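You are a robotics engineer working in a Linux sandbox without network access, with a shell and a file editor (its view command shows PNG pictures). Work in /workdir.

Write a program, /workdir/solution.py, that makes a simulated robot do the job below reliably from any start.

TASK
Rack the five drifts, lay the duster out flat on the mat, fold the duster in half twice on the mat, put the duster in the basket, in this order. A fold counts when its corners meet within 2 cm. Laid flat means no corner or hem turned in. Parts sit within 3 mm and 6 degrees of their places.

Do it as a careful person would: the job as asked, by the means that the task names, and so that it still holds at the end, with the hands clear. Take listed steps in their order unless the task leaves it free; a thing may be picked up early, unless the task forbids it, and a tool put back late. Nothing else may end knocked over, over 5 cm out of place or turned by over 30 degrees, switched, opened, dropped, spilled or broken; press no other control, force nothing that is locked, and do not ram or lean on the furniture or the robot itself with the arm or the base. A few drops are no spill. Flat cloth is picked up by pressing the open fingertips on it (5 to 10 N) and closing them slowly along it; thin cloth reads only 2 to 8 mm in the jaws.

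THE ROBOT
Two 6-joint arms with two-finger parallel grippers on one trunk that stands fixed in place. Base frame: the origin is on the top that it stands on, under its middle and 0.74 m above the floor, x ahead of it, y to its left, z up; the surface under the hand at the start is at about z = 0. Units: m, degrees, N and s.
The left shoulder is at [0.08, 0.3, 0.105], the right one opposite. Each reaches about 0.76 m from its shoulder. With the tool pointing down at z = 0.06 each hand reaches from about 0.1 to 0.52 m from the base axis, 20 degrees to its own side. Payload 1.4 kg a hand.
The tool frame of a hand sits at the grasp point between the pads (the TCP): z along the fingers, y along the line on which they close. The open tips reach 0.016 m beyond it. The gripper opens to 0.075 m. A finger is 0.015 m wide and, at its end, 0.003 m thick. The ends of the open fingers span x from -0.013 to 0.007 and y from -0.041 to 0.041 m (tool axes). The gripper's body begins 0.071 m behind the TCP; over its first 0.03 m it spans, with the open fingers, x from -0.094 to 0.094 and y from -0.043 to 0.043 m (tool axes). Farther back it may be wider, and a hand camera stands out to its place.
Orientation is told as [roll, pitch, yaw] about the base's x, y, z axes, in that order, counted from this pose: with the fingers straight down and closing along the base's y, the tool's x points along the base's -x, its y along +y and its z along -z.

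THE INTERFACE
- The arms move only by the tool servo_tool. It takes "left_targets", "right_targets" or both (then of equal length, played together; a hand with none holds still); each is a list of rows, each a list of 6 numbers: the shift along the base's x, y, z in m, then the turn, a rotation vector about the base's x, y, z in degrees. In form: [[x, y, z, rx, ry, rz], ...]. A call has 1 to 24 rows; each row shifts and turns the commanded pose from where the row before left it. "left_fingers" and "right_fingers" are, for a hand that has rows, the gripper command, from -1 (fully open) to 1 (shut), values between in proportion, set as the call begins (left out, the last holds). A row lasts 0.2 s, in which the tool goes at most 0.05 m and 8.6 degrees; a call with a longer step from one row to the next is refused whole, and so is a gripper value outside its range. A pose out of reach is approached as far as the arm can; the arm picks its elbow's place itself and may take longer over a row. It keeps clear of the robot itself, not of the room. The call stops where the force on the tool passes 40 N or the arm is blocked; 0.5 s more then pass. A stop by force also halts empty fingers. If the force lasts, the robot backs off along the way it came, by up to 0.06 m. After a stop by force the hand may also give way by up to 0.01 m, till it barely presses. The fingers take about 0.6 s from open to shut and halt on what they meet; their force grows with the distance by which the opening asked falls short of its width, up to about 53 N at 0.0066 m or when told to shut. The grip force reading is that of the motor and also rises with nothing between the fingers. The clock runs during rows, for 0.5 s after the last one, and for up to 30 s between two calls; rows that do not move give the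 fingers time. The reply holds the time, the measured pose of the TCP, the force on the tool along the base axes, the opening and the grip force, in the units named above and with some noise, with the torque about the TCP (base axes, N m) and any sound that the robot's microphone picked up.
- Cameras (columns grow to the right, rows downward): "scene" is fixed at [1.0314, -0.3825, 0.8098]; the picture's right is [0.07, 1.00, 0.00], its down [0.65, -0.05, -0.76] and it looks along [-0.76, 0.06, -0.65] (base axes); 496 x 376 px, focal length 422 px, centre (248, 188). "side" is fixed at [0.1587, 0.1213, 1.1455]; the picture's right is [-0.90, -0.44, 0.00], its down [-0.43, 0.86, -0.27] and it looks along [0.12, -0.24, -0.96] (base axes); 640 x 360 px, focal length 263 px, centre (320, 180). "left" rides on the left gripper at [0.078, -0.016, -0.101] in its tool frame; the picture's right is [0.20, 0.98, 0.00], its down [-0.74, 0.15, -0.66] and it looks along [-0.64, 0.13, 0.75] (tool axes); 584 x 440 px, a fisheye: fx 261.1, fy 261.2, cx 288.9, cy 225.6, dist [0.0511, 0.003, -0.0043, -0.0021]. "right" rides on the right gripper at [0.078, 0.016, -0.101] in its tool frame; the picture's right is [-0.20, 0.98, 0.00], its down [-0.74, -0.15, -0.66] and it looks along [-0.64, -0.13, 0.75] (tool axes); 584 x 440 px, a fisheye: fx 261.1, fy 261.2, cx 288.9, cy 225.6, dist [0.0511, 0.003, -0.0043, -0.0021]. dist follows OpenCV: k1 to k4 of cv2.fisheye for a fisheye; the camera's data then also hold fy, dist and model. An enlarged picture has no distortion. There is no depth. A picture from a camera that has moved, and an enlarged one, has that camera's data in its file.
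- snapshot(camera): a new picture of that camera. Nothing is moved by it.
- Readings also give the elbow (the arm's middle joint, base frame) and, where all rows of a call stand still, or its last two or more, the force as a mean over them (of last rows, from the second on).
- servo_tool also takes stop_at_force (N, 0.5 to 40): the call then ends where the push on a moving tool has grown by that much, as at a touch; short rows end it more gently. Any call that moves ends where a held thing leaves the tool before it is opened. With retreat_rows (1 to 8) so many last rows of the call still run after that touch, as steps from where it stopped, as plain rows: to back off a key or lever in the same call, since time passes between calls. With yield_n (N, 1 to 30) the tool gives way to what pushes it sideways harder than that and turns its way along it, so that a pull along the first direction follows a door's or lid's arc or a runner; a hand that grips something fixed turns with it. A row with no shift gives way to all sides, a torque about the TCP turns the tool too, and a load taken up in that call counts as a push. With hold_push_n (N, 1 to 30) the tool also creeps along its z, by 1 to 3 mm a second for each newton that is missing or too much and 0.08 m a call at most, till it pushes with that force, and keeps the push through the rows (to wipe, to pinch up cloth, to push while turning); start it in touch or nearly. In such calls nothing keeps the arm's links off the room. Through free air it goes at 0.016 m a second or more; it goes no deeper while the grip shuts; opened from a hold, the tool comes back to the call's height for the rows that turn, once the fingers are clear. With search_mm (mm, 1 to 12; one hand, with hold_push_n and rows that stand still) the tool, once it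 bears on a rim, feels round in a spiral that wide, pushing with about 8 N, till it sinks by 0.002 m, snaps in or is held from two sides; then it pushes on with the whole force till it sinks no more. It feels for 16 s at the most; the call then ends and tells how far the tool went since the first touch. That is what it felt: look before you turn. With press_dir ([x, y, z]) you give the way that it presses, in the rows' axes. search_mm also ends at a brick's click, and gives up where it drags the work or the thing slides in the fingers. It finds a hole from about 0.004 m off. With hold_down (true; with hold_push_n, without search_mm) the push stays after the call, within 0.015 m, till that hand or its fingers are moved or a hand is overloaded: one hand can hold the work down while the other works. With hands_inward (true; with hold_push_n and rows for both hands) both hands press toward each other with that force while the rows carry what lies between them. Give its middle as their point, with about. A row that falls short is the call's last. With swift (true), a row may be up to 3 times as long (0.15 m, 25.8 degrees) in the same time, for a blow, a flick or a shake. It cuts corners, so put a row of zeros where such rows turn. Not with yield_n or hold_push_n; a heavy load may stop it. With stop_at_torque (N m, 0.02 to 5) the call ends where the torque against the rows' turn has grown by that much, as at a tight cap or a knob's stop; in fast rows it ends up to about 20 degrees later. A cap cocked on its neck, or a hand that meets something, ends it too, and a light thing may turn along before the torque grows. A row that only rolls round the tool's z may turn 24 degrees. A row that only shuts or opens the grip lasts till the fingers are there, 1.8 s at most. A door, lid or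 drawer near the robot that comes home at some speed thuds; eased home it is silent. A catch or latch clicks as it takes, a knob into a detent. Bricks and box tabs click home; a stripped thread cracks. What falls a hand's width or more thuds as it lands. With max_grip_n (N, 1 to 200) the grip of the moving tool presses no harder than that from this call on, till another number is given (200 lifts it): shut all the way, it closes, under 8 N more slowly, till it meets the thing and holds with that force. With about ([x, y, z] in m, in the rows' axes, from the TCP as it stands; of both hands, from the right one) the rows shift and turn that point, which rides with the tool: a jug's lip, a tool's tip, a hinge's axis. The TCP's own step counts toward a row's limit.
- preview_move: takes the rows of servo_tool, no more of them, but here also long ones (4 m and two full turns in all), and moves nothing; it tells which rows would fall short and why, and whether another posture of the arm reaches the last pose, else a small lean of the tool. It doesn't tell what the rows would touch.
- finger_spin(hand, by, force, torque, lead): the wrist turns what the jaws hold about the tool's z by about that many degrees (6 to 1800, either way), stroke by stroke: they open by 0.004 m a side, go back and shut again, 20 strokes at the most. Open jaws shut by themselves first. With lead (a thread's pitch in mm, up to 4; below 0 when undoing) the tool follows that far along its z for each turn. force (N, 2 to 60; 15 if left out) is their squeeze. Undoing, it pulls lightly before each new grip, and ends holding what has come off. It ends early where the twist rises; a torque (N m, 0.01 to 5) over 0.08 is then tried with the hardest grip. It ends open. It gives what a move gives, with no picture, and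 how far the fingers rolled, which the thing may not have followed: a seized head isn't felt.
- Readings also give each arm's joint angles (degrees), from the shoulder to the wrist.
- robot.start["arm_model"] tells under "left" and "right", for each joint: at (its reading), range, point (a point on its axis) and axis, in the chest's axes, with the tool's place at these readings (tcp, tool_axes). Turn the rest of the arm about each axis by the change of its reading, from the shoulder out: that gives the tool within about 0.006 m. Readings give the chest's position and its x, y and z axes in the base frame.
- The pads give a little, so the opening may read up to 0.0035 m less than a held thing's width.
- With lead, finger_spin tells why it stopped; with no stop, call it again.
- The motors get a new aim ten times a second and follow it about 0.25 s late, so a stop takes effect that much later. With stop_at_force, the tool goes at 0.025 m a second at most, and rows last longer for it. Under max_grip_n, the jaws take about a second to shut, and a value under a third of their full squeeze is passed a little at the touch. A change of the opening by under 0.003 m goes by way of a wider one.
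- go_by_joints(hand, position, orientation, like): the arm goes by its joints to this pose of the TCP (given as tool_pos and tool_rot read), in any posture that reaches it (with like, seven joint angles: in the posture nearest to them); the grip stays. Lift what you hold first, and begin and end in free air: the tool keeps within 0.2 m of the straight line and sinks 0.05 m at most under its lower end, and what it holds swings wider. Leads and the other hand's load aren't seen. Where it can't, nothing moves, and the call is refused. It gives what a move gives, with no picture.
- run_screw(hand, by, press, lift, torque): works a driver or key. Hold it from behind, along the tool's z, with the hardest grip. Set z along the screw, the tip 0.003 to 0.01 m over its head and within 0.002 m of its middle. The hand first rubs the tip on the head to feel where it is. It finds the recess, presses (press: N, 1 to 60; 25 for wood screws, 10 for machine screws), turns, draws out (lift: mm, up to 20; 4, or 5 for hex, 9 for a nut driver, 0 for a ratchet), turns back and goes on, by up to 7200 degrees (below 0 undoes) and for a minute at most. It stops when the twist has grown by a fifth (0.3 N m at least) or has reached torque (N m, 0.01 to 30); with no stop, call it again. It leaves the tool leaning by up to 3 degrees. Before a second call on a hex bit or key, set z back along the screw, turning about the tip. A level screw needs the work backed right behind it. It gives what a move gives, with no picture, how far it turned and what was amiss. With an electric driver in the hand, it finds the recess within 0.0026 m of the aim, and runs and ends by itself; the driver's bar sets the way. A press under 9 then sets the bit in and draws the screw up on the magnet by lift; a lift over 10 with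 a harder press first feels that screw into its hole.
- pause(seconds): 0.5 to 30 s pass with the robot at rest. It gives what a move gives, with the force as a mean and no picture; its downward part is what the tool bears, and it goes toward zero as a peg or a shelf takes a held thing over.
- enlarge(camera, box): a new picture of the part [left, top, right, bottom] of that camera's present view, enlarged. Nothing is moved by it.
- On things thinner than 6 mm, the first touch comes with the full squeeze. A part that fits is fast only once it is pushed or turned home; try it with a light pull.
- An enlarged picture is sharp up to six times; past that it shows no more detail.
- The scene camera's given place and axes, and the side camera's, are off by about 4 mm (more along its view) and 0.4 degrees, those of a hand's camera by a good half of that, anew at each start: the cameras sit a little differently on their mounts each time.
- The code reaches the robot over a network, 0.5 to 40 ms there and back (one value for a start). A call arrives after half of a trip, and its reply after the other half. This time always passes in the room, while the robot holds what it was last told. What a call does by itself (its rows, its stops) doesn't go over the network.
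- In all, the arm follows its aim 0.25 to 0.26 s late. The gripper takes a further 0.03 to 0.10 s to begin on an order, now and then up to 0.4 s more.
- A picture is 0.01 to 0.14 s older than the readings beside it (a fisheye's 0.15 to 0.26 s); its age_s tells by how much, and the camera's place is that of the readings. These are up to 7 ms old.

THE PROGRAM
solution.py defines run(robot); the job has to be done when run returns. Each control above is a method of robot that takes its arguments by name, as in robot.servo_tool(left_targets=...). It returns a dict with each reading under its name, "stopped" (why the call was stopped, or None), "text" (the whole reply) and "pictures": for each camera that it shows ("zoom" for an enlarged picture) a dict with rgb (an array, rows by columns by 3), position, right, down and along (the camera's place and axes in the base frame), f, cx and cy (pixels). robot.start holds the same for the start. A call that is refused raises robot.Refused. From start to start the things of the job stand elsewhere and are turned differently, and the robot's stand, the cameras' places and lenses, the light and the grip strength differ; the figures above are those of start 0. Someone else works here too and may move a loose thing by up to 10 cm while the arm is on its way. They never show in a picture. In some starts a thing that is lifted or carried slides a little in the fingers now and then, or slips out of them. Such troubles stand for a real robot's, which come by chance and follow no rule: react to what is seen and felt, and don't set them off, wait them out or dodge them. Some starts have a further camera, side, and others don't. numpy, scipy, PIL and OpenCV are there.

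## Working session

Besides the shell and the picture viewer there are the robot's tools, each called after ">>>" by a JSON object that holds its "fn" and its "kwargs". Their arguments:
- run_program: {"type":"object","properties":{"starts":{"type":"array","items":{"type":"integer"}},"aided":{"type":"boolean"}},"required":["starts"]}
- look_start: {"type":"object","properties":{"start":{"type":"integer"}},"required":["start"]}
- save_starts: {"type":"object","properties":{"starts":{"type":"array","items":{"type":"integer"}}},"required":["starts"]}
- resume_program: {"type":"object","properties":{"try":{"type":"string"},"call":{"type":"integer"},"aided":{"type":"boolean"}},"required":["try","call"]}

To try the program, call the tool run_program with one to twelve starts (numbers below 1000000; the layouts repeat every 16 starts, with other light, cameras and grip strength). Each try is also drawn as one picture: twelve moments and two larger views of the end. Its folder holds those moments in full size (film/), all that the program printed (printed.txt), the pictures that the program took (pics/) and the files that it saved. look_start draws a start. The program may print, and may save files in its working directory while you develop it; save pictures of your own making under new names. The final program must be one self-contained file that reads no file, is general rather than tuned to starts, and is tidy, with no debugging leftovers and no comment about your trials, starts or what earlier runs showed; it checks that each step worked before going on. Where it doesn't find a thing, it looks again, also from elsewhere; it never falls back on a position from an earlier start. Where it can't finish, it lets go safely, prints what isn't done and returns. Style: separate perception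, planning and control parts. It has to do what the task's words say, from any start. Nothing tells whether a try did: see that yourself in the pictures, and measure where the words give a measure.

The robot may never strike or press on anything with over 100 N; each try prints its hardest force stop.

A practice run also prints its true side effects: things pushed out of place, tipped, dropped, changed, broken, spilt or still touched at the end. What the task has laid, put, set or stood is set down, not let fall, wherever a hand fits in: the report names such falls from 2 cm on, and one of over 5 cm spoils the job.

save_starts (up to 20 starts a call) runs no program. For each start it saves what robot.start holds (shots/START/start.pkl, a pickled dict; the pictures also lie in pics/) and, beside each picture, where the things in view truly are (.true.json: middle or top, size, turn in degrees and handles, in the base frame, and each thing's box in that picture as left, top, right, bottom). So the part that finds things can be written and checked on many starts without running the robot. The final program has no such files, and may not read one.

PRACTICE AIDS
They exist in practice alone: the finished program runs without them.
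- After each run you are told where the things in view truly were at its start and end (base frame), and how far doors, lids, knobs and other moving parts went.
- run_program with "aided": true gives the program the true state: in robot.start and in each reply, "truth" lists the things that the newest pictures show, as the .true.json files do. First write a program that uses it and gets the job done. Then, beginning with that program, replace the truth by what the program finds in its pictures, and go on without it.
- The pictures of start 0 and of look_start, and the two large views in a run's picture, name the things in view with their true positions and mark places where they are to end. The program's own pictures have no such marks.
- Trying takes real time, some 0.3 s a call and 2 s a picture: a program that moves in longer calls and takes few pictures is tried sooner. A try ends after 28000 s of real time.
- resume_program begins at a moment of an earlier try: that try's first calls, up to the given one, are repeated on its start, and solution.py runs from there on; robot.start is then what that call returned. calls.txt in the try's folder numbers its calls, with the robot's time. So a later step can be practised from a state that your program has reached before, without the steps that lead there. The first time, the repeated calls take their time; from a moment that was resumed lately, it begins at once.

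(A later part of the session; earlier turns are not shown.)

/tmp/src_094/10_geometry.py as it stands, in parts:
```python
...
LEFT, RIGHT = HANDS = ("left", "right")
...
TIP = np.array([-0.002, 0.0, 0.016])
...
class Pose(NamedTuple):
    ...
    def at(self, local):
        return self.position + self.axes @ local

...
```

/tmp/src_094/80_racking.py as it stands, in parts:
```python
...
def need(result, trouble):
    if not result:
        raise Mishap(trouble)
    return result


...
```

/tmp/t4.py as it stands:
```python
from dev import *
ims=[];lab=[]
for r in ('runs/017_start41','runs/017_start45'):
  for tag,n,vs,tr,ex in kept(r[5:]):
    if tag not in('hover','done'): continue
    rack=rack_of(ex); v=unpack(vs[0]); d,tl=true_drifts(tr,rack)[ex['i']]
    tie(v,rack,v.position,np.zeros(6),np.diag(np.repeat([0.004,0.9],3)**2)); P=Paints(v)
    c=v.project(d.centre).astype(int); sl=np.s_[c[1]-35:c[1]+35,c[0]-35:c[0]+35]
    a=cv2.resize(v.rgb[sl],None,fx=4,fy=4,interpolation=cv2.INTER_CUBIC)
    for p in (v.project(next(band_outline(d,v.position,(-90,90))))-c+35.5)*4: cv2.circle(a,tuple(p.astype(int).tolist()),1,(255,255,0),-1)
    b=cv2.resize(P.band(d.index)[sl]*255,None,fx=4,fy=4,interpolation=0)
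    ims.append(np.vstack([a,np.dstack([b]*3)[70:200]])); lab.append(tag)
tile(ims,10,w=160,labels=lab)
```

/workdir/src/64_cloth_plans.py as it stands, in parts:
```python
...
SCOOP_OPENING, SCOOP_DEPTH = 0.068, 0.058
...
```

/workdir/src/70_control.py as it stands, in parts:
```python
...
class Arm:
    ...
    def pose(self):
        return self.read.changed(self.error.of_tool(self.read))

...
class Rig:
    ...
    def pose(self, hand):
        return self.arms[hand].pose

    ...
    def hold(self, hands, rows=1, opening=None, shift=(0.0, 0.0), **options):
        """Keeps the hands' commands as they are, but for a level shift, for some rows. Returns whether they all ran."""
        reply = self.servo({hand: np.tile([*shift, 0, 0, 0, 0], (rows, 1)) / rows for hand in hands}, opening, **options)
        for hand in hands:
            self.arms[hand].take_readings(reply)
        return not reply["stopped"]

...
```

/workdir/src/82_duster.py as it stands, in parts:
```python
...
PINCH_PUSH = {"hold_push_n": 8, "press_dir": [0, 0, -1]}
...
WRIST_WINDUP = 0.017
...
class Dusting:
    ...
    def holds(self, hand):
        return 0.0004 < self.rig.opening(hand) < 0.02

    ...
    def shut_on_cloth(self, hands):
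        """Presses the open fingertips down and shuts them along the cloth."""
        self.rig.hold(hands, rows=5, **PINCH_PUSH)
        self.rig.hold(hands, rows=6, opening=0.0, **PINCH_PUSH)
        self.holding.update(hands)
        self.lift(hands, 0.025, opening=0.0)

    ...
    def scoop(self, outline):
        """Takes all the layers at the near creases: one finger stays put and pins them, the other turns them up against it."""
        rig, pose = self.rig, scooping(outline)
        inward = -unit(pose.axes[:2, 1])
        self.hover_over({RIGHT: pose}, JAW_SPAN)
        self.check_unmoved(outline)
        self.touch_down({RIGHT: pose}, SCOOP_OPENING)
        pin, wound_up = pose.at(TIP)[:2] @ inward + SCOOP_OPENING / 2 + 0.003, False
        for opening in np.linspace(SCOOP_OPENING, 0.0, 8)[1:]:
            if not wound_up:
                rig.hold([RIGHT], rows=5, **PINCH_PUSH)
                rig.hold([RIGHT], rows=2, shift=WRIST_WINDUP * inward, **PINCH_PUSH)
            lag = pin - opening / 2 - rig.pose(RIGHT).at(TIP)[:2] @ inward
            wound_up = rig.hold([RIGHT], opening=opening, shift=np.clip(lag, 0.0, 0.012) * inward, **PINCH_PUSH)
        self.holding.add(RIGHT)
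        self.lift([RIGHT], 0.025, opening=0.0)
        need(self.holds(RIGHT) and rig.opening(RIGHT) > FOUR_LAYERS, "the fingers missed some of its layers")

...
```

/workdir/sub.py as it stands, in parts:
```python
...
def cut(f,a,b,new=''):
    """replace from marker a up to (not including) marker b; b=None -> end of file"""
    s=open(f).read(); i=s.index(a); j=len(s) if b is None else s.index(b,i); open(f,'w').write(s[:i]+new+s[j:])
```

```bash
cd /workdir; cat src/70_control.py src/45_duster.py
```

```text
# ======================================================================================
# Control
# ======================================================================================

FAST, SLOW, CREEP = 0.2, 0.1, 0.03
TRAVEL_HEIGHT = 0.1
MOST_SHORTFALL = 0.02
JOINT_LAG = np.array([0.35, 1.15, 1.15, 1.1, 0.8, 0.8])


class Arm:
    """One arm: what it reads, where it truly is, and how far each joint's command leads its reading."""

    def __init__(self, hand, reply):
        self.hand = hand
        self.error = ArmError(hand)
        self.lag = JOINT_LAG.copy()
        self.lead = np.zeros(6)
        self.free = True
        self.take_readings(reply)

    def take_readings(self, reply):
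        axes = Rotation.from_euler("xyz", reply[f"{self.hand}_tool_rot"], degrees=True).as_matrix() @ FINGERS_DOWN
        self.read = Pose(np.array(reply[f"{self.hand}_tool_pos"]), axes)
        self.angles = joint_angles(self.hand, self.read)
        self.opening = reply[f"{self.hand}_grip_width"]

    @property
    def pose(self):
        return self.read.changed(self.error.of_tool(self.read))

    def angles_for(self, pose):
        """What the joints read when the tool truly is at this pose."""
        read = pose
        for _ in range(3):
            read = pose.changed(-self.error.of_tool(read))
        return np.clip(joint_angles(self.hand, within_reach(self.hand, read, 3.0)), JOINT_LOW + 2, JOINT_HIGH - 3)

    def commands_for(self, course):
        """The joint commands, from the present one on, that lead the joints along a course in spite of friction."""
        lead, commands = np.clip(self.lead, -self.lag, self.lag), [self.angles + self.lead]
        for angles, change in zip(course, np.diff(course, axis=0, prepend=[self.angles])):
            lead = np.clip(lead + 60 * change * np.abs(change), -self.lag, self.lag)
            commands.append(np.clip(angles + lead, JOINT_LOW, JOINT_HIGH - 1))
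        return np.array(commands)

    def note_move(self, reply, command, free):
        """Takes in the reply to a move that ended at this command. Moves through free air show how great the lags are."""
        before, lead_before = self.angles, self.lead
        self.take_readings(reply)
        self.error.forget_play(np.abs(self.angles - before))
        lead = np.zeros(6) if reply["stopped"] else command - self.angles
        if free and self.free:
            turned_back = (lead * lead_before < -0.2 * self.lag ** 2) & ((self.angles - before) * lead > 0.1 * self.lag)
            self.lag = np.clip(self.lag + 0.4 * turned_back * (np.abs(lead) - self.lag), 0.6 * JOINT_LAG, 1.4 * JOINT_LAG)
        self.lead, self.free = np.clip(lead, -self.lag, self.lag) if free else lead, free


class Rig:
    """The robot, moved in true poses and giving pictures that are tied to the table."""

    def __init__(self, robot):
        self.robot = robot
        self.arms = {hand: Arm(hand, robot.start) for hand in HANDS}
        self.fixed = {name: View(picture) for name, picture in robot.start["pictures"].items() if name not in HANDS}
        self.slab = None

    def pose(self, hand):
        return self.arms[hand].pose

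    def poses(self):
        return {hand: self.pose(hand) for hand in HANDS}

    def opening(self, hand):
        return self.arms[hand].opening

    def servo(self, rows, opening, **options):
        """Sends each hand's rows; `opening` is None, one width for all of these hands or a width for each."""
        for hand in rows:
            options[f"{hand}_targets"] = np.asarray(rows[hand], float).tolist()
            if opening is not None:
                width = opening[hand] if isinstance(opening, dict) else opening
                options[f"{hand}_fingers"] = float(np.clip(1 - 2 * width / JAW_SPAN, -1, 1))
        return self.robot.servo_tool(**options)

    def move(self, paths, speed=FAST, opening=None, free=True, onward=False, **options):
        """Takes each hand through its poses, to end in free air or in touch. Returns whether the move ran to its end.

        A move `onward` begins at its first pose, which the hand was told before and may not have reached.
        """
        courses = {hand: np.array([self.arms[hand].angles, *map(self.arms[hand].angles_for, path)][onward:])
                   for hand, path in paths.items()}
        courses, now = timed(courses, speed), {hand: arm.read for hand, arm in self.arms.items()}
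        room = gap_between_arms({**now, **{hand: tool_pose(hand, course) for hand, course in courses.items()}}).min()
        if room < min(ARM_SPARE / 3, gap_between_arms(now) - 0.005):
            return False
        commands = in_short_rows({hand: self.arms[hand].commands_for(course) for hand, course in courses.items()})
        done, rows, shortfall = 0, len(next(iter(commands.values()))) - 1, 0.0
        while done < rows:
            reply = self.servo({hand: rows_along(hand, angles[done:done + 25]) for hand, angles in commands.items()}, opening, **options)
            short = re.search(r"out of reach.*?row (\d+).*?short by ([\d.]+) m", reply["text"])
            done = done + int(short[1]) if short else min(done + 24, rows)
            for hand, angles in commands.items():
                self.arms[hand].note_move(reply, angles[done], free and not short)
            shortfall += max(float(short[2]), 0.003) if short else 0.0
            if reply["stopped"] or shortfall > MOST_SHORTFALL:
                return False
        return True

    def line(self, *stations, speed=SLOW, **options):
        """Takes the hands straight from station to station, each a pose for every hand that moves."""
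        now = self.poses()
        paths = {hand: straight(hand, now[hand], *(station[hand] for station in stations), count=2 + 6 // len(stations))
                 for hand in stations[0]}
        return self.move(steered(paths, now), speed, **options)

    def travel(self, goals, opening=None):
        """Takes the hands to their goals, over all that lies on the table."""
        def raised(poses):
            return {hand: within_reach(hand, pose.moved(max(TRAVEL_HEIGHT - pose.at(TIP)[2], 0.0) * UP))
                    for hand, pose in poses.items()}

        now = self.poses()
        above_now, above_goals = raised({hand: now[hand] for hand in goals}), raised(goals)
        return all(self.move({hand: straight(hand, now[hand], above_now[hand], count=3) + path
                              + straight(hand, above_goals[hand], goals[hand], count=3)
                              for hand, path in paths.items()}, opening=opening)
                   for paths in swings({**now, **above_now}, above_goals))

    def withdraw(self, goals):
        """Takes the open hands to their goals; arms that are hemmed in first make room."""
        for _ in range(4):
            if self.travel(goals, JAW_SPAN):
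                return
            for hand in goals:
                self.move({hand: [roomier(hand, self.poses())]}, SLOW)

    def settle(self, goals, within=0.002, tries=3):
        """Corrects what is left between the hands, in free air, and their goals."""
        for _ in range(tries):
            off = {hand: [goal] for hand, goal in goals.items() if length(goal.at(TIP) - self.pose(hand).at(TIP)) > within}
            if not off:
                break
            self.move(off, CREEP)

    def hold(self, hands, rows=1, opening=None, shift=(0.0, 0.0), **options):
        """Keeps the hands' commands as they are, but for a level shift, for some rows. Returns whether they all ran."""
        reply = self.servo({hand: np.tile([*shift, 0, 0, 0, 0], (rows, 1)) / rows for hand in hands}, opening, **options)
        for hand in hands:
            self.arms[hand].take_readings(reply)
        return not reply["stopped"]

    def tie_to(self, slab):
        """Has all further pictures tied to this slab, or to none."""
        self.slab = slab
        for arm in self.arms.values():
            arm.error.loosen()

    def view(self, camera, picture):
        view = View(picture)
        view.hide(TRUNK_PARTS)
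        for hand, arm in self.arms.items():
            view.hide(arm_parts(hand, arm.read if hand == camera else arm.pose, arm.opening, hand != camera))
        if camera in HANDS:
            self.arms[camera].error.learn(view, self.arms[camera].read, self.slab)
        elif self.slab:
            tie(view, self.slab, view.position, np.zeros(6), np.diag(np.repeat([0.008, 1.1], 3) ** 2))
        return view

    def look(self, camera):
        return self.view(camera, self.robot.snapshot(camera=camera)["pictures"][camera])

    def look_closer(self, camera, point, radius):
        """An enlarged view of what lies within `radius` of a point."""
        whole = self.look(camera) if camera in HANDS else self.fixed[camera]
        size = np.array(whole.clear.shape[::-1])
        pixels = whole.project(point + at_height(radius * heading(np.arange(0, 360, 30)), 0.0))
        half = min((np.ptp(pixels, axis=0) / size).max(), 1.0) * size / 2
        middle = np.clip((pixels.min(axis=0) + pixels.max(axis=0)) / 2, half, size - half)
        box = np.append(middle - half, middle + half).round().astype(int).tolist()
        return self.view(camera, self.robot.enlarge(camera=camera, box=box)["pictures"]["zoom"])


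def rows_along(hand, angles):
    return tool_pose(hand, angles[:-1]).step_to(tool_pose(hand, angles[1:]))


def in_short_rows(commands):
    """Each hand's joint commands, with more put in wherever a row would be too long for the robot."""
    rows = np.array([rows_along(hand, angles) for hand, angles in commands.items()])
    pieces = 1 + np.maximum(length(rows[..., :3]) / 0.049, length(rows[..., 3:]) / 8.4).max(axis=0).astype(int)
    return {hand: np.vstack([angles[:1], *(np.linspace(a, b, n + 1)[1:] for a, b, n in zip(angles, angles[1:], pieces))])
            for hand, angles in commands.items()}


# ======================================================================================
# Perception: the duster
# ======================================================================================

DUSTER_SIDE = 0.31
CHECK = DUSTER_SIDE / 4
CLOTH_LEVEL, FOLDED_LEVEL = MAT_TOP + 0.002, MAT_TOP + 0.005
OUTLINE_EXCESS = 0.002
TIP_RADIUS = 0.035


def is_duster(rgb):
    return (yellowness(rgb) > 0.27) & (greenness(rgb) < 0.02)


def duster_mask(views, places, z, witnesses=1):
    """Where at level z enough views show the duster, and none shows the mat or the table."""
    seen = bare = 0
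    for view in views:
        rgb, shown = view.look_up(at_height(places, z))
        seen, bare = seen + (shown & is_duster(rgb)), bare + (shown & ~is_duster(rgb) & (rgb[..., 0] < 150))
    return (seen >= witnesses) & (bare == 0)


def red_lines(views, chart, level):
    """How strongly each cell of the chart shows a line of the duster's check; sharp and steep views count most."""
    points, total, weights = at_height(chart.places(), level + 0.002), 0.0, 1e-6
    for view in views:
        rgb, shown = view.look_up(points)
        cloth = 1.0 * ndimage.binary_erosion(shown & is_duster(rgb), iterations=2)
        fine, broad = (ndimage.gaussian_filter(cloth * greenness(rgb), blur) / (ndimage.gaussian_filter(cloth, blur) + 1e-6)
                       for blur in np.array([0.001, 0.005]) / chart.cell)
        pixels = np.abs(np.linalg.det(np.stack(np.gradient(view.project(points), chart.cell, axis=(0, 1)), axis=-1)))
        slant = length(points[..., :2] - view.position[:2]) / view.position[2]
        weight = cloth * pixels / (1 + pixels * (0.002 * slant) ** 2)
        total, weights = total + weight * (broad - fine), weights + weight
    return total / weights


class Tip(NamedTuple):
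    """A point where the outline sticks out. Cloth covers a quarter of a disc round a right-angled one."""
    point: np.ndarray
    inward: np.ndarray
    cover: float = 0.5
    rim_index: int = 0

    def deeper(self, depth):
        return self._replace(point=self.point + depth * self.inward)


class Crossing(NamedTuple):
    """Where two lines of the check cross, and the ways in which they run."""
    point: np.ndarray
    ways: np.ndarray

    @property
    def corner(self):
        """The corner that lies one square of the check farther on."""
        return Tip(self.point + CHECK * self.ways.sum(axis=0), -unit(self.ways.sum(axis=0)), 0.25)


class Outline:
    """The duster as seen from above."""

    def __init__(self, chart, mask, views, level):
        self.chart, self.mask, self.views, self.level = chart, mask, views, level
        self.cells = chart.places()[mask]
        self.middle = self.cells.mean(axis=0)
        self.area = len(self.cells) * (chart.cell / DUSTER_SIDE) ** 2
        pixels = max(cv2.findContours(mask.astype(np.uint8), cv2.RETR_EXTERNAL, cv2.CHAIN_APPROX_NONE)[0], key=len)[:, 0]
        self.rim = chart.place(pixels)
        disc = length(Chart.around(np.zeros(2), TIP_RADIUS, chart.cell).places()) < TIP_RADIUS
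        cover = read_at(mean_over(mask, disc), pixels) + np.linspace(0, 1e-5, len(pixels))
        sharpest = (cover == ndimage.minimum_filter1d(cover, int(0.07 / chart.cell), mode="wrap")) & (cover < 0.46)
        self.tips = [Tip(self.rim[i], self.inward_at(self.rim[i]), cover[i], i) for i in np.flatnonzero(sharpest)]

    def inward_at(self, point):
        return unit(self.cells[length(self.cells - point) < 1.3 * TIP_RADIUS].mean(axis=0) - point)

    def rim_between(self, first, second):
        """The shorter stretch of the rim from one tip to another."""
        steps = int(wrap(second.rim_index - first.rim_index, len(self.rim)))
        return self.rim.take(first.rim_index + np.sign(steps) * np.arange(abs(steps) + 1), axis=0, mode="wrap")

    def bend_between(self, first, second):
        """How far the rim strays from the straight line between two tips."""
        return np.abs((self.rim_between(first, second) - first.point) @ across(unit(second.point - first.point))).max()

    def outermost(self, outward):
        """The point of the rim that lies farthest towards this bearing, or one for each of many."""
        return self.rim[np.argmax(self.rim @ heading(outward).T, axis=0)]

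    def sides(self):
        """The width and the length of the smallest rectangle round the outline."""
        return np.sort(cv2.minAreaRect((1000 * self.rim).astype(np.float32))[1]) / 1000

    def tip_towards(self, outward):
        index = np.argmax(self.rim @ heading(outward))
        return min(self.tips, key=lambda tip: abs(wrap(tip.rim_index - index, len(self.rim))))

    def nearest_inside(self, point, depth):
        """The place nearest to a point among those that lie this deep within the outline."""
        depths = ndimage.distance_transform_edt(self.mask)[self.mask] * self.chart.cell
        return self.cells[np.argmin(length(self.cells - point) + 10 * np.maximum(depth - depths, 0.0))]

    def yaw(self):
        """How far the check is turned."""
        lines = red_lines(self.views, Chart.around(self.middle, 0.13, 0.001), self.level)
        slope = ndimage.gaussian_filter(lines, 1.5, order=(1, 0)) + 1j * ndimage.gaussian_filter(lines, 1.5, order=(0, 1))
        return np.angle(np.sum(slope ** 4 / (np.abs(slope) ** 2 + 1e-12)), deg=True) / 4

    def crossing_near(self, place, yaw):
        """The crossing of the check that lies nearest to a place, with its lines about along and across `yaw`; or None."""
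        chart, window = Chart.around(place, 0.09, 0.001), Chart.around(np.zeros(2), 0.04, 0.001).places()
        lines = np.minimum(red_lines(self.views, chart, self.level), 0.05)
        ways = heading(yaw + np.array([[0.0], [90.0]]) + np.arange(-24, 25))
        scores = np.array([[mean_over(lines, np.exp(-(window @ across(way) / 0.001) ** 2) * (length(window) < 0.04))
                            for way in fan] for fan in ways])
        near = np.abs(Frame(place, yaw).to_local(chart.places())).max(axis=-1) < CHECK / 2
        strength = near * np.sqrt(scores.max(axis=1).clip(0.0).prod(axis=0))
        row, col = np.unravel_index(strength.argmax(), strength.shape)
        if strength.max() < 0.01:
            return None
        return Crossing(chart.place([col, row]), np.array([fan[score[:, row, col].argmax()] for fan, score in zip(ways, scores)]))

    def corner_crossing(self, corner, outward):
        """The upper layer's last crossing before a corner of the outline that points to this bearing; or None."""
        return self.crossing_near(corner - 1.9 * CHECK * heading(outward), outward - 45)

    def extent(self, start, way):
        """How far the outline goes on from a place within it."""
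        cells = Frame(start, bearing(way)).to_local(self.cells)
        return np.sum((cells[:, 0] > 0) * np.maximum(1 - np.abs(cells[:, 1]) / 0.015, 0.0)) * self.chart.cell ** 2 / 0.015

    def margins(self, crossing):
        """How far lower layers stick out at the two hems that meet in the corner beyond this crossing."""
        return np.array([self.extent(crossing.point + CHECK / 2 * other, way) - CHECK - OUTLINE_EXCESS
                         for way, other in (crossing.ways, crossing.ways[::-1])]).clip(0.0)


def cloth_chart(mat):
    return Chart(mat.frame.centre - [0.27, 0.36], mat.frame.centre + [0.27, 0.62], 0.0015)


def find_duster(views, mat, rack, level=CLOTH_LEVEL):
    """The duster's outline in these views, or None."""
    chart = cloth_chart(mat)
    places = chart.places()
    mask = duster_mask(views, places, level)
    for z in (0.012, 0.02):
        mask |= duster_mask(views, places, z, witnesses=3)
    mask &= (rack.beyond(places) > 0.012) & (places[..., 0] < mat.table_rim)
    mask = ndimage.binary_opening(ndimage.binary_fill_holes(ndimage.binary_closing(mask, iterations=2)))
    labels, count = ndimage.label(mask)
    sizes = np.bincount(labels[mask], minlength=1)
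    return Outline(chart, labels == sizes.argmax(), views, level) if sizes.max() * chart.cell ** 2 > 0.004 else None


def has_moved(before, after, mat):
    """Whether the duster has left one place for another between two views of a fixed camera."""
    places = at_height(cloth_chart(mat).places()[::2, ::2], CLOTH_LEVEL)
    (then, shown_then), (now, shown_now) = before.look_up(places), after.look_up(places)
    change = (shown_then & shown_now) * (1 * is_duster(now) - is_duster(then))
    return all(ndimage.binary_erosion(change == sign).sum() > 25 for sign in (-1, 1))


def line_offset(view, pose, opening):
    """How far along the tool's y a line of the check lies from the middle between the open fingertips, which stand on the cloth."""
    offsets = np.linspace(-0.016, 0.016, 65)

    def colours(x, y, z):
        strip = box_points(x + np.linspace(-0.002, 0.002, 5), y + offsets, (z,))
        return view.look_up(pose.position + strip.reshape(5, -1, 3) @ pose.axes.T)[0].mean(axis=0)

    edges = sum(side * ndimage.gaussian_filter1d(colours(0.004, -side * opening / 2, 0.009)[:, 0], 2, order=1) for side in (-1, 1))
    redness = ndimage.gaussian_filter1d(greenness(colours(*TIP)), 3, order=2, mode="nearest")
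    return offsets[redness.argmax()] - offsets[edges.argmax()]


def is_spread(outline):
    """Whether the outline is the full square, with no corner or hem missing."""
    corners = outline.outermost(outline.yaw() + np.arange(45, 360, 90))
    return (outline.area > 1.015 and length(corners - np.roll(corners, 1, axis=0)).min() > 0.3
            and length(corners[:2] - corners[2:]).min() > 0.43)


def open_corners(outline):
    """For both ends of a halved duster: the upper corner, and how far beyond it the lower one is seen to lie; or None."""
    yaw = outline.yaw()
    right, left = (outline.crossing_near(outline.middle + CHECK * heading(yaw + 2 * side), yaw + side - 45) for side in (-45, 45))
    if not (right and left and 0.42 < outline.area < 0.62):
        return None
    (right_side, right_hem), (left_hem, left_side) = outline.margins(right), outline.margins(left)
    aside = (left_side - right_side) * heading(yaw + 90)
    return [(right.corner, right_hem * heading(yaw) + aside), (left.corner, left_hem * heading(yaw) + aside)]


def overshoot(outline, corner):
    """How far the upper half of a duster folded twice reaches past this open corner of the lower half.

    The check tells it best; where the upper half is rumpled, the place of the crease does.
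    """
    by_crease = 2 * (outline.outermost(-45)[1] - corner[1] + OUTLINE_EXCESS) + DUSTER_SIDE
    crossing = outline.crossing_near(corner - CHECK, 0.0)
    if crossing and abs(crossing.corner.point[1] - corner[1] - by_crease) < 0.025:
        return crossing.corner.point - corner
    return np.array([0.0, by_crease])


def is_quartered(outline, open_bearing):
    """Whether the outline is a square of half the side, with the upper layer reaching into its open corner."""
    corner = outline.outermost(open_bearing)
    crossing = outline.crossing_near(outline.middle, bearing(corner - outline.middle) - 45)
    return crossing and length(crossing.corner.point - corner) < 0.016 and outline.sides()[1] < 0.177 and outline.area > 0.23
```

```bash
cd /workdir; cat exp/t4.py; cat exp/k0.py; cat exp/m1.py
```

```text
VAR=dict()
@after(Rig,"hold")
def _(s,r,hands,*a,**k):
    if 'shift' in k: log('  step',r,mm(s.pose(RIGHT).at(TIP)+[s.opening(RIGHT)/2,0,0]),tilt(s,RIGHT),s.opening(RIGHT),SPY.last['right_grasp_force'],mm(k['shift'][0]))
def main(robot):
    globals().update(VAR)
    D=setup(robot); PHASE[0]='fold_again'; D.stow(D.take_up())
def ex(s): return dict(mat=s.mat.frame.__dict__,rack=s.rack.frame.__dict__)
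def spread():
    t=SPY.truth.get('duster')
    if not t: return ''
    c=np.array(t['own_corners']); return ' '.join(f'{i}{j}:{1000*length(c[i]-c[j]):.0f}' for i,j in itertools.combinations(range(4),2) if length(c[i]-c[j])<0.1)+f' open {t["lies_open"]}'
PHASE=['state']
def before(cls,name):
    old=getattr(cls,name)
    def deco(f):
        def g(s,*a,**k):
            f(s,*a,**k); return old(s,*a,**k)
        setattr(cls,name,g)
    return deco
for _n in ('flatten','fold','fold_again','stow'):
    @before(Dusting,_n)
    def _(s,*a,_n=_n): PHASE[0]='state' if _n=='flatten' else _n; log('PHASE',_n,spread())
@after(Dusting,'stow')
def _(s,r,*a): log('PHASE done',spread())
@after(Dusting,'glance')
def _(s,r,*a):
    cloth_truth('STATE'); keep(PHASE[0],s.views,**ex(s))
    if r: log('  area',round(r.area,2),mm(r.sides()),spread(),*([[(mm(t.point),round(float(t.cover),2)) for t in r.tips]] if PHASE[0]=='state' else []))
KIND=[None]
def noted(f):
    def g(*a):
        move=f(*a)
        if move: KIND[0]=move.kind; log('MOVED',move.kind,True,{h:(mm(g.spot),round(g.yaw),round(float(np.degrees(np.arccos(min(1,-g.pose.axes[2,2]))))),round(float(g.opening),3),round(g.cost)) for h,g in move.grips.items()})
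        return move
    return g
laying=noted(laying); drawing_out=noted(drawing_out)
@after(Dusting,'stroke')
def _(s,r,starts,ends,*a): log('STROKED',{h:(mm(starts[h]),mm(ends[h]-starts[h]),mm(s.rig.pose(h).at(TIP)[:2]-ends[h])) for h in ends})
@after(Dusting,'shut_on_cloth')
def _(s,r,hands,*a): log('  shut',{h:(s.rig.opening(h),SPY.last[h+'_grasp_force']) for h in hands})
@before(Dusting,'shut_on_cloth')
def _(s,hands,*a):
    log('  down',{h:(mm(s.rig.pose(h).at(TIP)),tilt(s.rig,h)) for h in hands})
_lo=line_offset
def line_offset(v,p,w):
    r=_lo(v,p,w); log('  SAY line',mm(p.at(TIP)),'x offset',mm(r*p.axes[0,1])); keep('tip',[v],pose=(p.position,p.axes)); return r
@after(Rig,'move')
def _(s,r,*a,**k):
    if STROKING[0] and k.get('free') is False: log('  drag',r,{h:(mm(s.pose(h).at(TIP)),SPY.last[h+'_wrist_force'],s.arms[h].angles.round().tolist(),s.arms[h].lead.round().tolist()) for h in a[0]})
STROKING=[0]
before(Dusting,'stroke')(lambda *a:STROKING.insert(0,1)); after(Dusting,'stroke')(lambda *a:STROKING.insert(0,0))
_oc=open_corners
def open_corners(o):
    r=_oc(o); t=SPY.truth.get('duster')
    if r and t:
        c=np.array(t['own_corners'])
        for k,(corner,shift) in enumerate(r):
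            p=c[np.argsort(length(c[:,:2]-corner.point))[:2]]; p=p[p[:,2].argsort()]
            log('  OPEN',k,mm(shift),'true',mm(p[0]-p[1]),'upper err',mm(corner.point-p[1,:2]))
    return r
def layers(ref=None):
    t=SPY.truth.get('duster')
    if not t: return ''
    c=np.array(t['own_corners']); c=c[c[:,2].argsort()]; ref=c[:,:2].mean(axis=0) if ref is None else ref
    return f'{(1000*(c-at_height(ref,0.0))).round().astype(int).tolist()} max {round(1000*max(length(a-b) for a in c for b in c))} xy {round(1000*max(length((a-b)[:2]) for a in c for b in c))}'
_ov=overshoot
def overshoot(o,corner):
    r=_ov(o,corner); log('  OVER',mm(r),'crease',mm(2*(o.outermost(-45)[1]-corner[1]+OUTLINE_EXCESS)+DUSTER_SIDE),layers(corner)); return r
_iq=is_quartered
def is_quartered(o,b):
    r=_iq(o,b); corner=o.outermost(b); cr=o.crossing_near(o.middle,bearing(corner-o.middle)-45)
    log('  QUART',bool(r),cr and round(1000*length(cr.corner.point-corner)),mm(o.sides()),round(o.area,3),layers()); return r
@before(Dusting,'pat')
def _(s,*a): s.rig.look('scene'); log('PATTED before',layers())
@after(Dusting,'release')
def _(s,r,*a):
    if PHASE[0]=='stow':
        s.rig.withdraw({RIGHT:lookout(RIGHT,s.mat)}); keep('basket',[s.rig.look_closer(c,at_height(s.basket.frame.centre,0.0),0.17) for c in ('scene',RIGHT)],basket=s.basket.frame.__dict__,**ex(s)); log('BASKET',layers())
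@after(Dusting,'scoop')
def _(s,r,*a): s.rig.look('scene'); log('SCOOPED',s.rig.opening(RIGHT),layers())
def main(robot): real_run(robot)
@before(Dusting,'survey')
def _(s,*a):
    if SPY.t>1150 and PHASE[0]=='state': raise GiveUp('time')
```

```bash
cd /workdir; for r in 132 133 134; do echo == $r; grep -E "step|SCOOPED|BASKET|QUART|STOP|stopped" runs/${r}_*/log.txt | cut -c1-200; done; cat exp/devlib.py | head -80
```

```text
== 132
[543s #10]   QUART True 6 [162.0, 163.5] 0.269 [[2, -1, 4], [-2, 2, 8], [-3, 3, 9], [3, -4, 11]] max 9 xy 8
[559s #18]   step True [296.7, -188.9, 4.8] -2.5 0.0682 0.8 17.0
[560s #19]   step True [297.0, -190.3, 4.1] -2.0 0.0578 0.0 8.2
[561s #20]   step True [305.1, -189.9, 4.1] -3.1 0.0485 0.0 7.5
[562s #21]   step True [305.4, -189.2, 4.0] -4.1 0.0391 0.4 0.0
[564s #22]   step True [301.4, -190.0, 3.8] -4.1 0.0286 0.0 0.0
[565s #23]   step True [298.1, -190.2, 3.6] -4.2 0.0201 7.6 3.1
[566s #24]   step True [293.2, -191.8, 4.4] -3.0 0.0126 34.8 7.0
[566s #25]   step True [293.6, -192.8, 4.7] -0.6 0.0125 34.5 12.0
[571s #29] SCOOPED 0.0034 [[1, 0, 4], [-3, 3, 7], [-2, 2, 9], [5, -5, 10]] max 12 xy 11
[590s #40] BASKET [[0, -3, 5], [4, 3, 9], [2, 3, 11], [-5, -2, 11]] max 10 xy 10
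[591s #42]   QUART True 3 [158.1, 162.6] 0.248 [[0, -3, 5], [4, 3, 9], [2, 3, 11], [-5, -2, 11]] max 10 xy 10
== 133
[543s #10]   QUART True 2 [162.0, 162.0] 0.267 [[2, -1, 4], [-2, 2, 8], [-3, 3, 9], [3, -4, 11]] max 9 xy 8
[559s #19]   step True [297.1, -187.3, 4.3] -2.1 0.0683 1.8 17.0
[560s #20]   step True [301.5, -188.1, 4.0] -2.3 0.058 0.3 7.8
[561s #21]   step True [303.9, -187.6, 4.0] -2.8 0.0486 0.1 3.1
[562s #22]   step True [302.5, -187.5, 3.8] -3.4 0.0385 0.1 0.9
[563s #23]   step True [301.4, -187.2, 3.8] -3.9 0.0287 0.8 2.1
[564s #24]   STOPPED: stopped in row 1 (right hand): the held thing left the tool; the commanded pose is now the measured one
[564s #24]   step False [295.3, -188.3, 5.5] -3.2 0.022 0.1 3.1
[567s #26]   step True [294.9, -190.5, 4.2] -2.0 0.0186 0.1 17.0
[568s #27]   STOPPED: stopped in row 1 (right hand): the held thing left the tool; the commanded pose is now the measured one
[568s #27]   step False [293.5, -189.3, 5.8] -0.5 0.0097 3.0 9.4
[570s #29]   step True [294.6, -190.4, 4.7] 1.2 0.0096 1.2 17.0
[571s #30]   step True [292.9, -192.5, 5.3] 3.2 0.0032 52.5 10.1
[576s #34] SCOOPED 0.0031 [[-4, 4, 4], [-1, 3, 5], [0, 2, 7], [5, -7, 10]] max 15 xy 14
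[595s #45] BASKET [[-12, -9, 5], [8, 4, 7], [6, 2, 8], [-3, 3, 13]] max 24 xy 24
[596s #47]   QUART True 16 [157.7, 167.2] 0.246 [[-12, -9, 5], [8, 4, 7], [6, 2, 8], [-3, 3, 13]] max 24 xy 24
== 134
[543s #10]   QUART True 4 [162.0, 162.0] 0.267 [[2, -1, 4], [-2, 2, 8], [-3, 3, 9], [3, -4, 11]] max 9 xy 8
[559s #18]   step True [298.2, -187.4, 5.3] -2.4 0.0682 0.9 17.0
[560s #19]   step True [297.6, -188.9, 5.2] -2.1 0.0579 0.2 6.7
[561s #20]   step True [299.7, -189.6, 5.3] -2.3 0.0476 0.0 7.0
[563s #21]   step True [302.5, -189.8, 4.8] -3.3 0.0357 0.2 4.6
[564s #22]   step True [303.2, -189.0, 5.0] -3.9 0.0285 0.0 0.7
[565s #23]   step True [299.2, -189.3, 5.2] -3.9 0.0196 5.7 1.3
[566s #24]   STOPPED: stopped in row 1 (right hand): the held thing left the tool; the commanded pose is now the measured one
[566s #24]   step False [293.0, -192.1, 7.0] -2.4 0.0128 0.0 5.7
[570s #26]   step True [294.0, -194.3, 5.8] -1.0 0.0093 5.5 17.0
[571s #27]   step True [292.3, -197.2, 6.1] 1.1 0.0036 51.3 10.6
[576s #31] SCOOPED 0.0036 [[-4, 2, 4], [2, 2, 6], [-3, 4, 6], [6, -7, 9]] max 15 xy 14
[595s #42] BASKET [[-13, -8, 5], [10, 5, 7], [7, 2, 8], [-4, 2, 13]] max 26 xy 26
[596s #44]   QUART True 8 [158.3, 166.7] 0.253 [[-13, -8, 5], [10, 5, 7], [7, 2, 8], [-4, 2, 13]] max 26 xy 26


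# ---------------- development only ----------------
import pickle, time, traceback
real_run=run
np.set_printoptions(suppress=True,linewidth=200,precision=3)
_LOG=open('log.txt','w')
def log(*a): print(f'[{SPY.t:.0f}s #{SPY.n}]',*a,file=_LOG,flush=True)
class Spy:
    def __init__(s,robot):
        global SPY; SPY=s
        s.r=robot; s.Refused=robot.Refused; s.start=dict(robot.start); s.t=0; s.n=0; s.truth={}; s.last={}; s.t0=time.time()
        s.see(s.start)
        if 'left_tool_pos' not in s.start: s.start.update({k:v for k,v in s.pause(seconds=0.5).items() if k!='pictures'})
        s.start['pictures']=dict(s.start.get('pictures') or {}); s.start['pictures'].pop('zoom',None)
        if 'scene' not in s.start['pictures']:
            for c in ('scene','side'): s.start['pictures'].update(s.snapshot(camera=c)['pictures'])
        s.start['pictures']=dict(sorted(s.start['pictures'].items()))
    def see(s,r):
        s.t=r.get('time_s',s.t); s.last.update({k:v for k,v in r.items() if k!='pictures'})
        for t in r.get('truth') or []: s.truth[t['name']]=t
    def __getattr__(s,name):
        def f(**k):
            r=getattr(s.r,name)(**k); s.n+=1; s.see(r)
            if r.get('stopped'): log('  STOPPED:',r['stopped'])
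            for l in r['text'].split('\n'):
                if not l.startswith(('left_','right_','time_s','chest','taken','left joints','right joints','stops so','stopped in')) and 'times;' not in l: log('  txt:',l[:200],*([r.get('left_joint angles'),r.get('right_joint angles')] if 'reach' in l else []))
            return r
        return f
def pack(v):
    d=dict(v.__dict__); d['rgb']=cv2.imencode('.png',v.rgb.astype(np.uint8))[1]; d['clear']=cv2.imencode('.png',v.clear)[1]; return d
def keep(tag,views,**extra):
    with open('views.pkl','ab') as f: pickle.dump((tag,SPY.n,[pack(v) for v in views],dict(SPY.truth),extra),f)
def cloth_truth(tag=''):
    t=SPY.truth.get('duster')
    if t: log(tag,'TRUE',t['own_corners'],t['lies_open'],t['top_z']); return np.array(t['own_corners'])
def show(rig,h,tag=''):
    log(tag,h,rig.pose(h).at(TIP),'w',rig.opening(h),'F',SPY.last.get(h+'_wrist_force'),'g',SPY.last.get(h+'_grasp_force'))
def run(robot):
    try: main(Spy(robot))
    except Exception as e:
        log(traceback.format_exc()); print('CRASH',repr(e)[:200],[(f.name,f.lineno) for f in traceback.extract_tb(e.__traceback__)][-4:])
    print('real',round(time.time()-SPY.t0),'cpu',round(time.process_time()))
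```

```bash
cd /workdir; python3 - <<'EOF'
from sub import *
cut('src/82_duster.py','        pin, wound_up = ','        need(self.holds(RIGHT) and rig.opening(RIGHT) > FOUR','''        pin = pose.at(TIP)[:2] @ inward + SCOOP_OPENING / 2 + 0.003
        rig.hold([RIGHT], rows=5, **PINCH_PUSH)
        rig.hold([RIGHT], rows=2, shift=WRIST_WINDUP * inward, **PINCH_PUSH)
        for opening in np.linspace(SCOOP_OPENING, 0.029, 5)[1:]:
            lag = pin - opening / 2 - rig.pose(RIGHT).at(TIP)[:2] @ inward
            rig.hold([RIGHT], opening=opening, shift=np.clip(lag, 0.003, 0.012) * inward, **PINCH_PUSH)
        self.shut_on_cloth([RIGHT])
''')
EOF
sed -n '/def scoop/,/missed some/p' src/82_duster.py; ./mk r0 g0 k0 w0 t4
```

```text
    def scoop(self, outline):
        """Takes all the layers at the near creases: one finger stays put and pins them, the other turns them up against it."""
        rig, pose = self.rig, scooping(outline)
        inward = -unit(pose.axes[:2, 1])
        self.hover_over({RIGHT: pose}, JAW_SPAN)
        self.check_unmoved(outline)
        self.touch_down({RIGHT: pose}, SCOOP_OPENING)
        pin = pose.at(TIP)[:2] @ inward + SCOOP_OPENING / 2 + 0.003
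        rig.hold([RIGHT], rows=5, **PINCH_PUSH)
        rig.hold([RIGHT], rows=2, shift=WRIST_WINDUP * inward, **PINCH_PUSH)
        for opening in np.linspace(SCOOP_OPENING, 0.029, 5)[1:]:
            lag = pin - opening / 2 - rig.pose(RIGHT).at(TIP)[:2] @ inward
            rig.hold([RIGHT], opening=opening, shift=np.clip(lag, 0.003, 0.012) * inward, **PINCH_PUSH)
        self.shut_on_cloth([RIGHT])
        need(self.holds(RIGHT) and rig.opening(RIGHT) > FOUR_LAYERS, "the fingers missed some of its layers")
```

>>> {"fn": "resume_program", "kwargs": {"try": "114_start122", "call": 475, "aided": true}}

```text
start 122: the program ran to its end; ended at 592 s after 41 calls; force stops 0; side effects: none; picture: runs/135_start122/film.png
truly, at the start (base frame, m): red bearing drift middle [0.448, -0.59, 0.025], turned -13.0 degrees; purple bearing drift middle [0.331, -0.599, 0.025], turned 35.0 degrees; blue bearing drift middle [0.282, -0.725, 0.025], turned -172.0 degrees; green bearing drift middle [0.322, -0.54, 0.025], turned 99.0 degrees; orange bearing drift middle [0.421, -0.654, 0.025], turned 47.0 degrees; duster middle [0.21, -0.313, 0.023], its own corners [[0.149, -0.327, 0.005], [0.118, -0.255, 0.009], [0.226, -0.354, 0.048], [0.298, -0.379, 0.004]], 23% lying open; mat top [0.22, -0.3, 0.003], turned 90.0 degrees; cloth basket top [0.304, 0.116, 0.004], turned 77.0 degrees; basket middle [0.304, 0.116, 0.02], turned 77.0 degrees; clipboard middle [-0.105, -0.72, 0.009], turned 176.0 degrees
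truly, at the end (base frame, m): red bearing drift middle [0.227, -0.683, 0.033], turned -37.0 degrees; purple bearing drift middle [0.227, -0.635, 0.033], turned 20.0 degrees; blue bearing drift middle [0.227, -0.587, 0.033], turned -172.0 degrees; green bearing drift middle [0.175, -0.663, 0.033], turned 35.0 degrees; orange bearing drift middle [0.175, -0.607, 0.033], turned 17.0 degrees; duster middle [0.307, 0.12, 0.009], its own corners [[0.356, 0.032, 0.013], [0.366, 0.032, 0.01], [0.367, 0.033, 0.009], [0.355, 0.024, 0.005]], 26% lying open; mat top [0.22, -0.3, 0.003], turned 90.0 degrees; cloth basket top [0.304, 0.116, 0.004], turned 77.0 degrees
real 79 cpu 5
```

>>> {"fn": "resume_program", "kwargs": {"try": "114_start122", "call": 475, "aided": true}}

```text
start 122: the program ran to its end; ended at 595 s after 43 calls; force stops 0; side effects: none; picture: runs/136_start122/film.png
truly, at the start (base frame, m): red bearing drift middle [0.448, -0.59, 0.025], turned -13.0 degrees; purple bearing drift middle [0.331, -0.599, 0.025], turned 35.0 degrees; blue bearing drift middle [0.282, -0.725, 0.025], turned -172.0 degrees; green bearing drift middle [0.322, -0.54, 0.025], turned 99.0 degrees; orange bearing drift middle [0.421, -0.654, 0.025], turned 47.0 degrees; duster middle [0.21, -0.313, 0.023], its own corners [[0.149, -0.327, 0.005], [0.118, -0.255, 0.009], [0.226, -0.354, 0.048], [0.298, -0.379, 0.004]], 23% lying open; mat top [0.22, -0.3, 0.003], turned 90.0 degrees; cloth basket top [0.304, 0.116, 0.004], turned 77.0 degrees; basket middle [0.304, 0.116, 0.02], turned 77.0 degrees; clipboard middle [-0.105, -0.72, 0.009], turned 176.0 degrees
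truly, at the end (base frame, m): red bearing drift middle [0.227, -0.683, 0.033], turned -37.0 degrees; purple bearing drift middle [0.227, -0.635, 0.033], turned 20.0 degrees; blue bearing drift middle [0.227, -0.587, 0.033], turned -172.0 degrees; green bearing drift middle [0.175, -0.663, 0.033], turned 35.0 degrees; orange bearing drift middle [0.175, -0.607, 0.033], turned 17.0 degrees; duster middle [0.312, 0.123, 0.009], its own corners [[0.37, 0.045, 0.012], [0.381, 0.043, 0.009], [0.383, 0.043, 0.007], [0.367, 0.032, 0.005]], 26% lying open; mat top [0.22, -0.3, 0.003], turned 90.0 degrees; cloth basket top [0.304, 0.116, 0.004], turned 77.0 degrees
real 87 cpu 6
```

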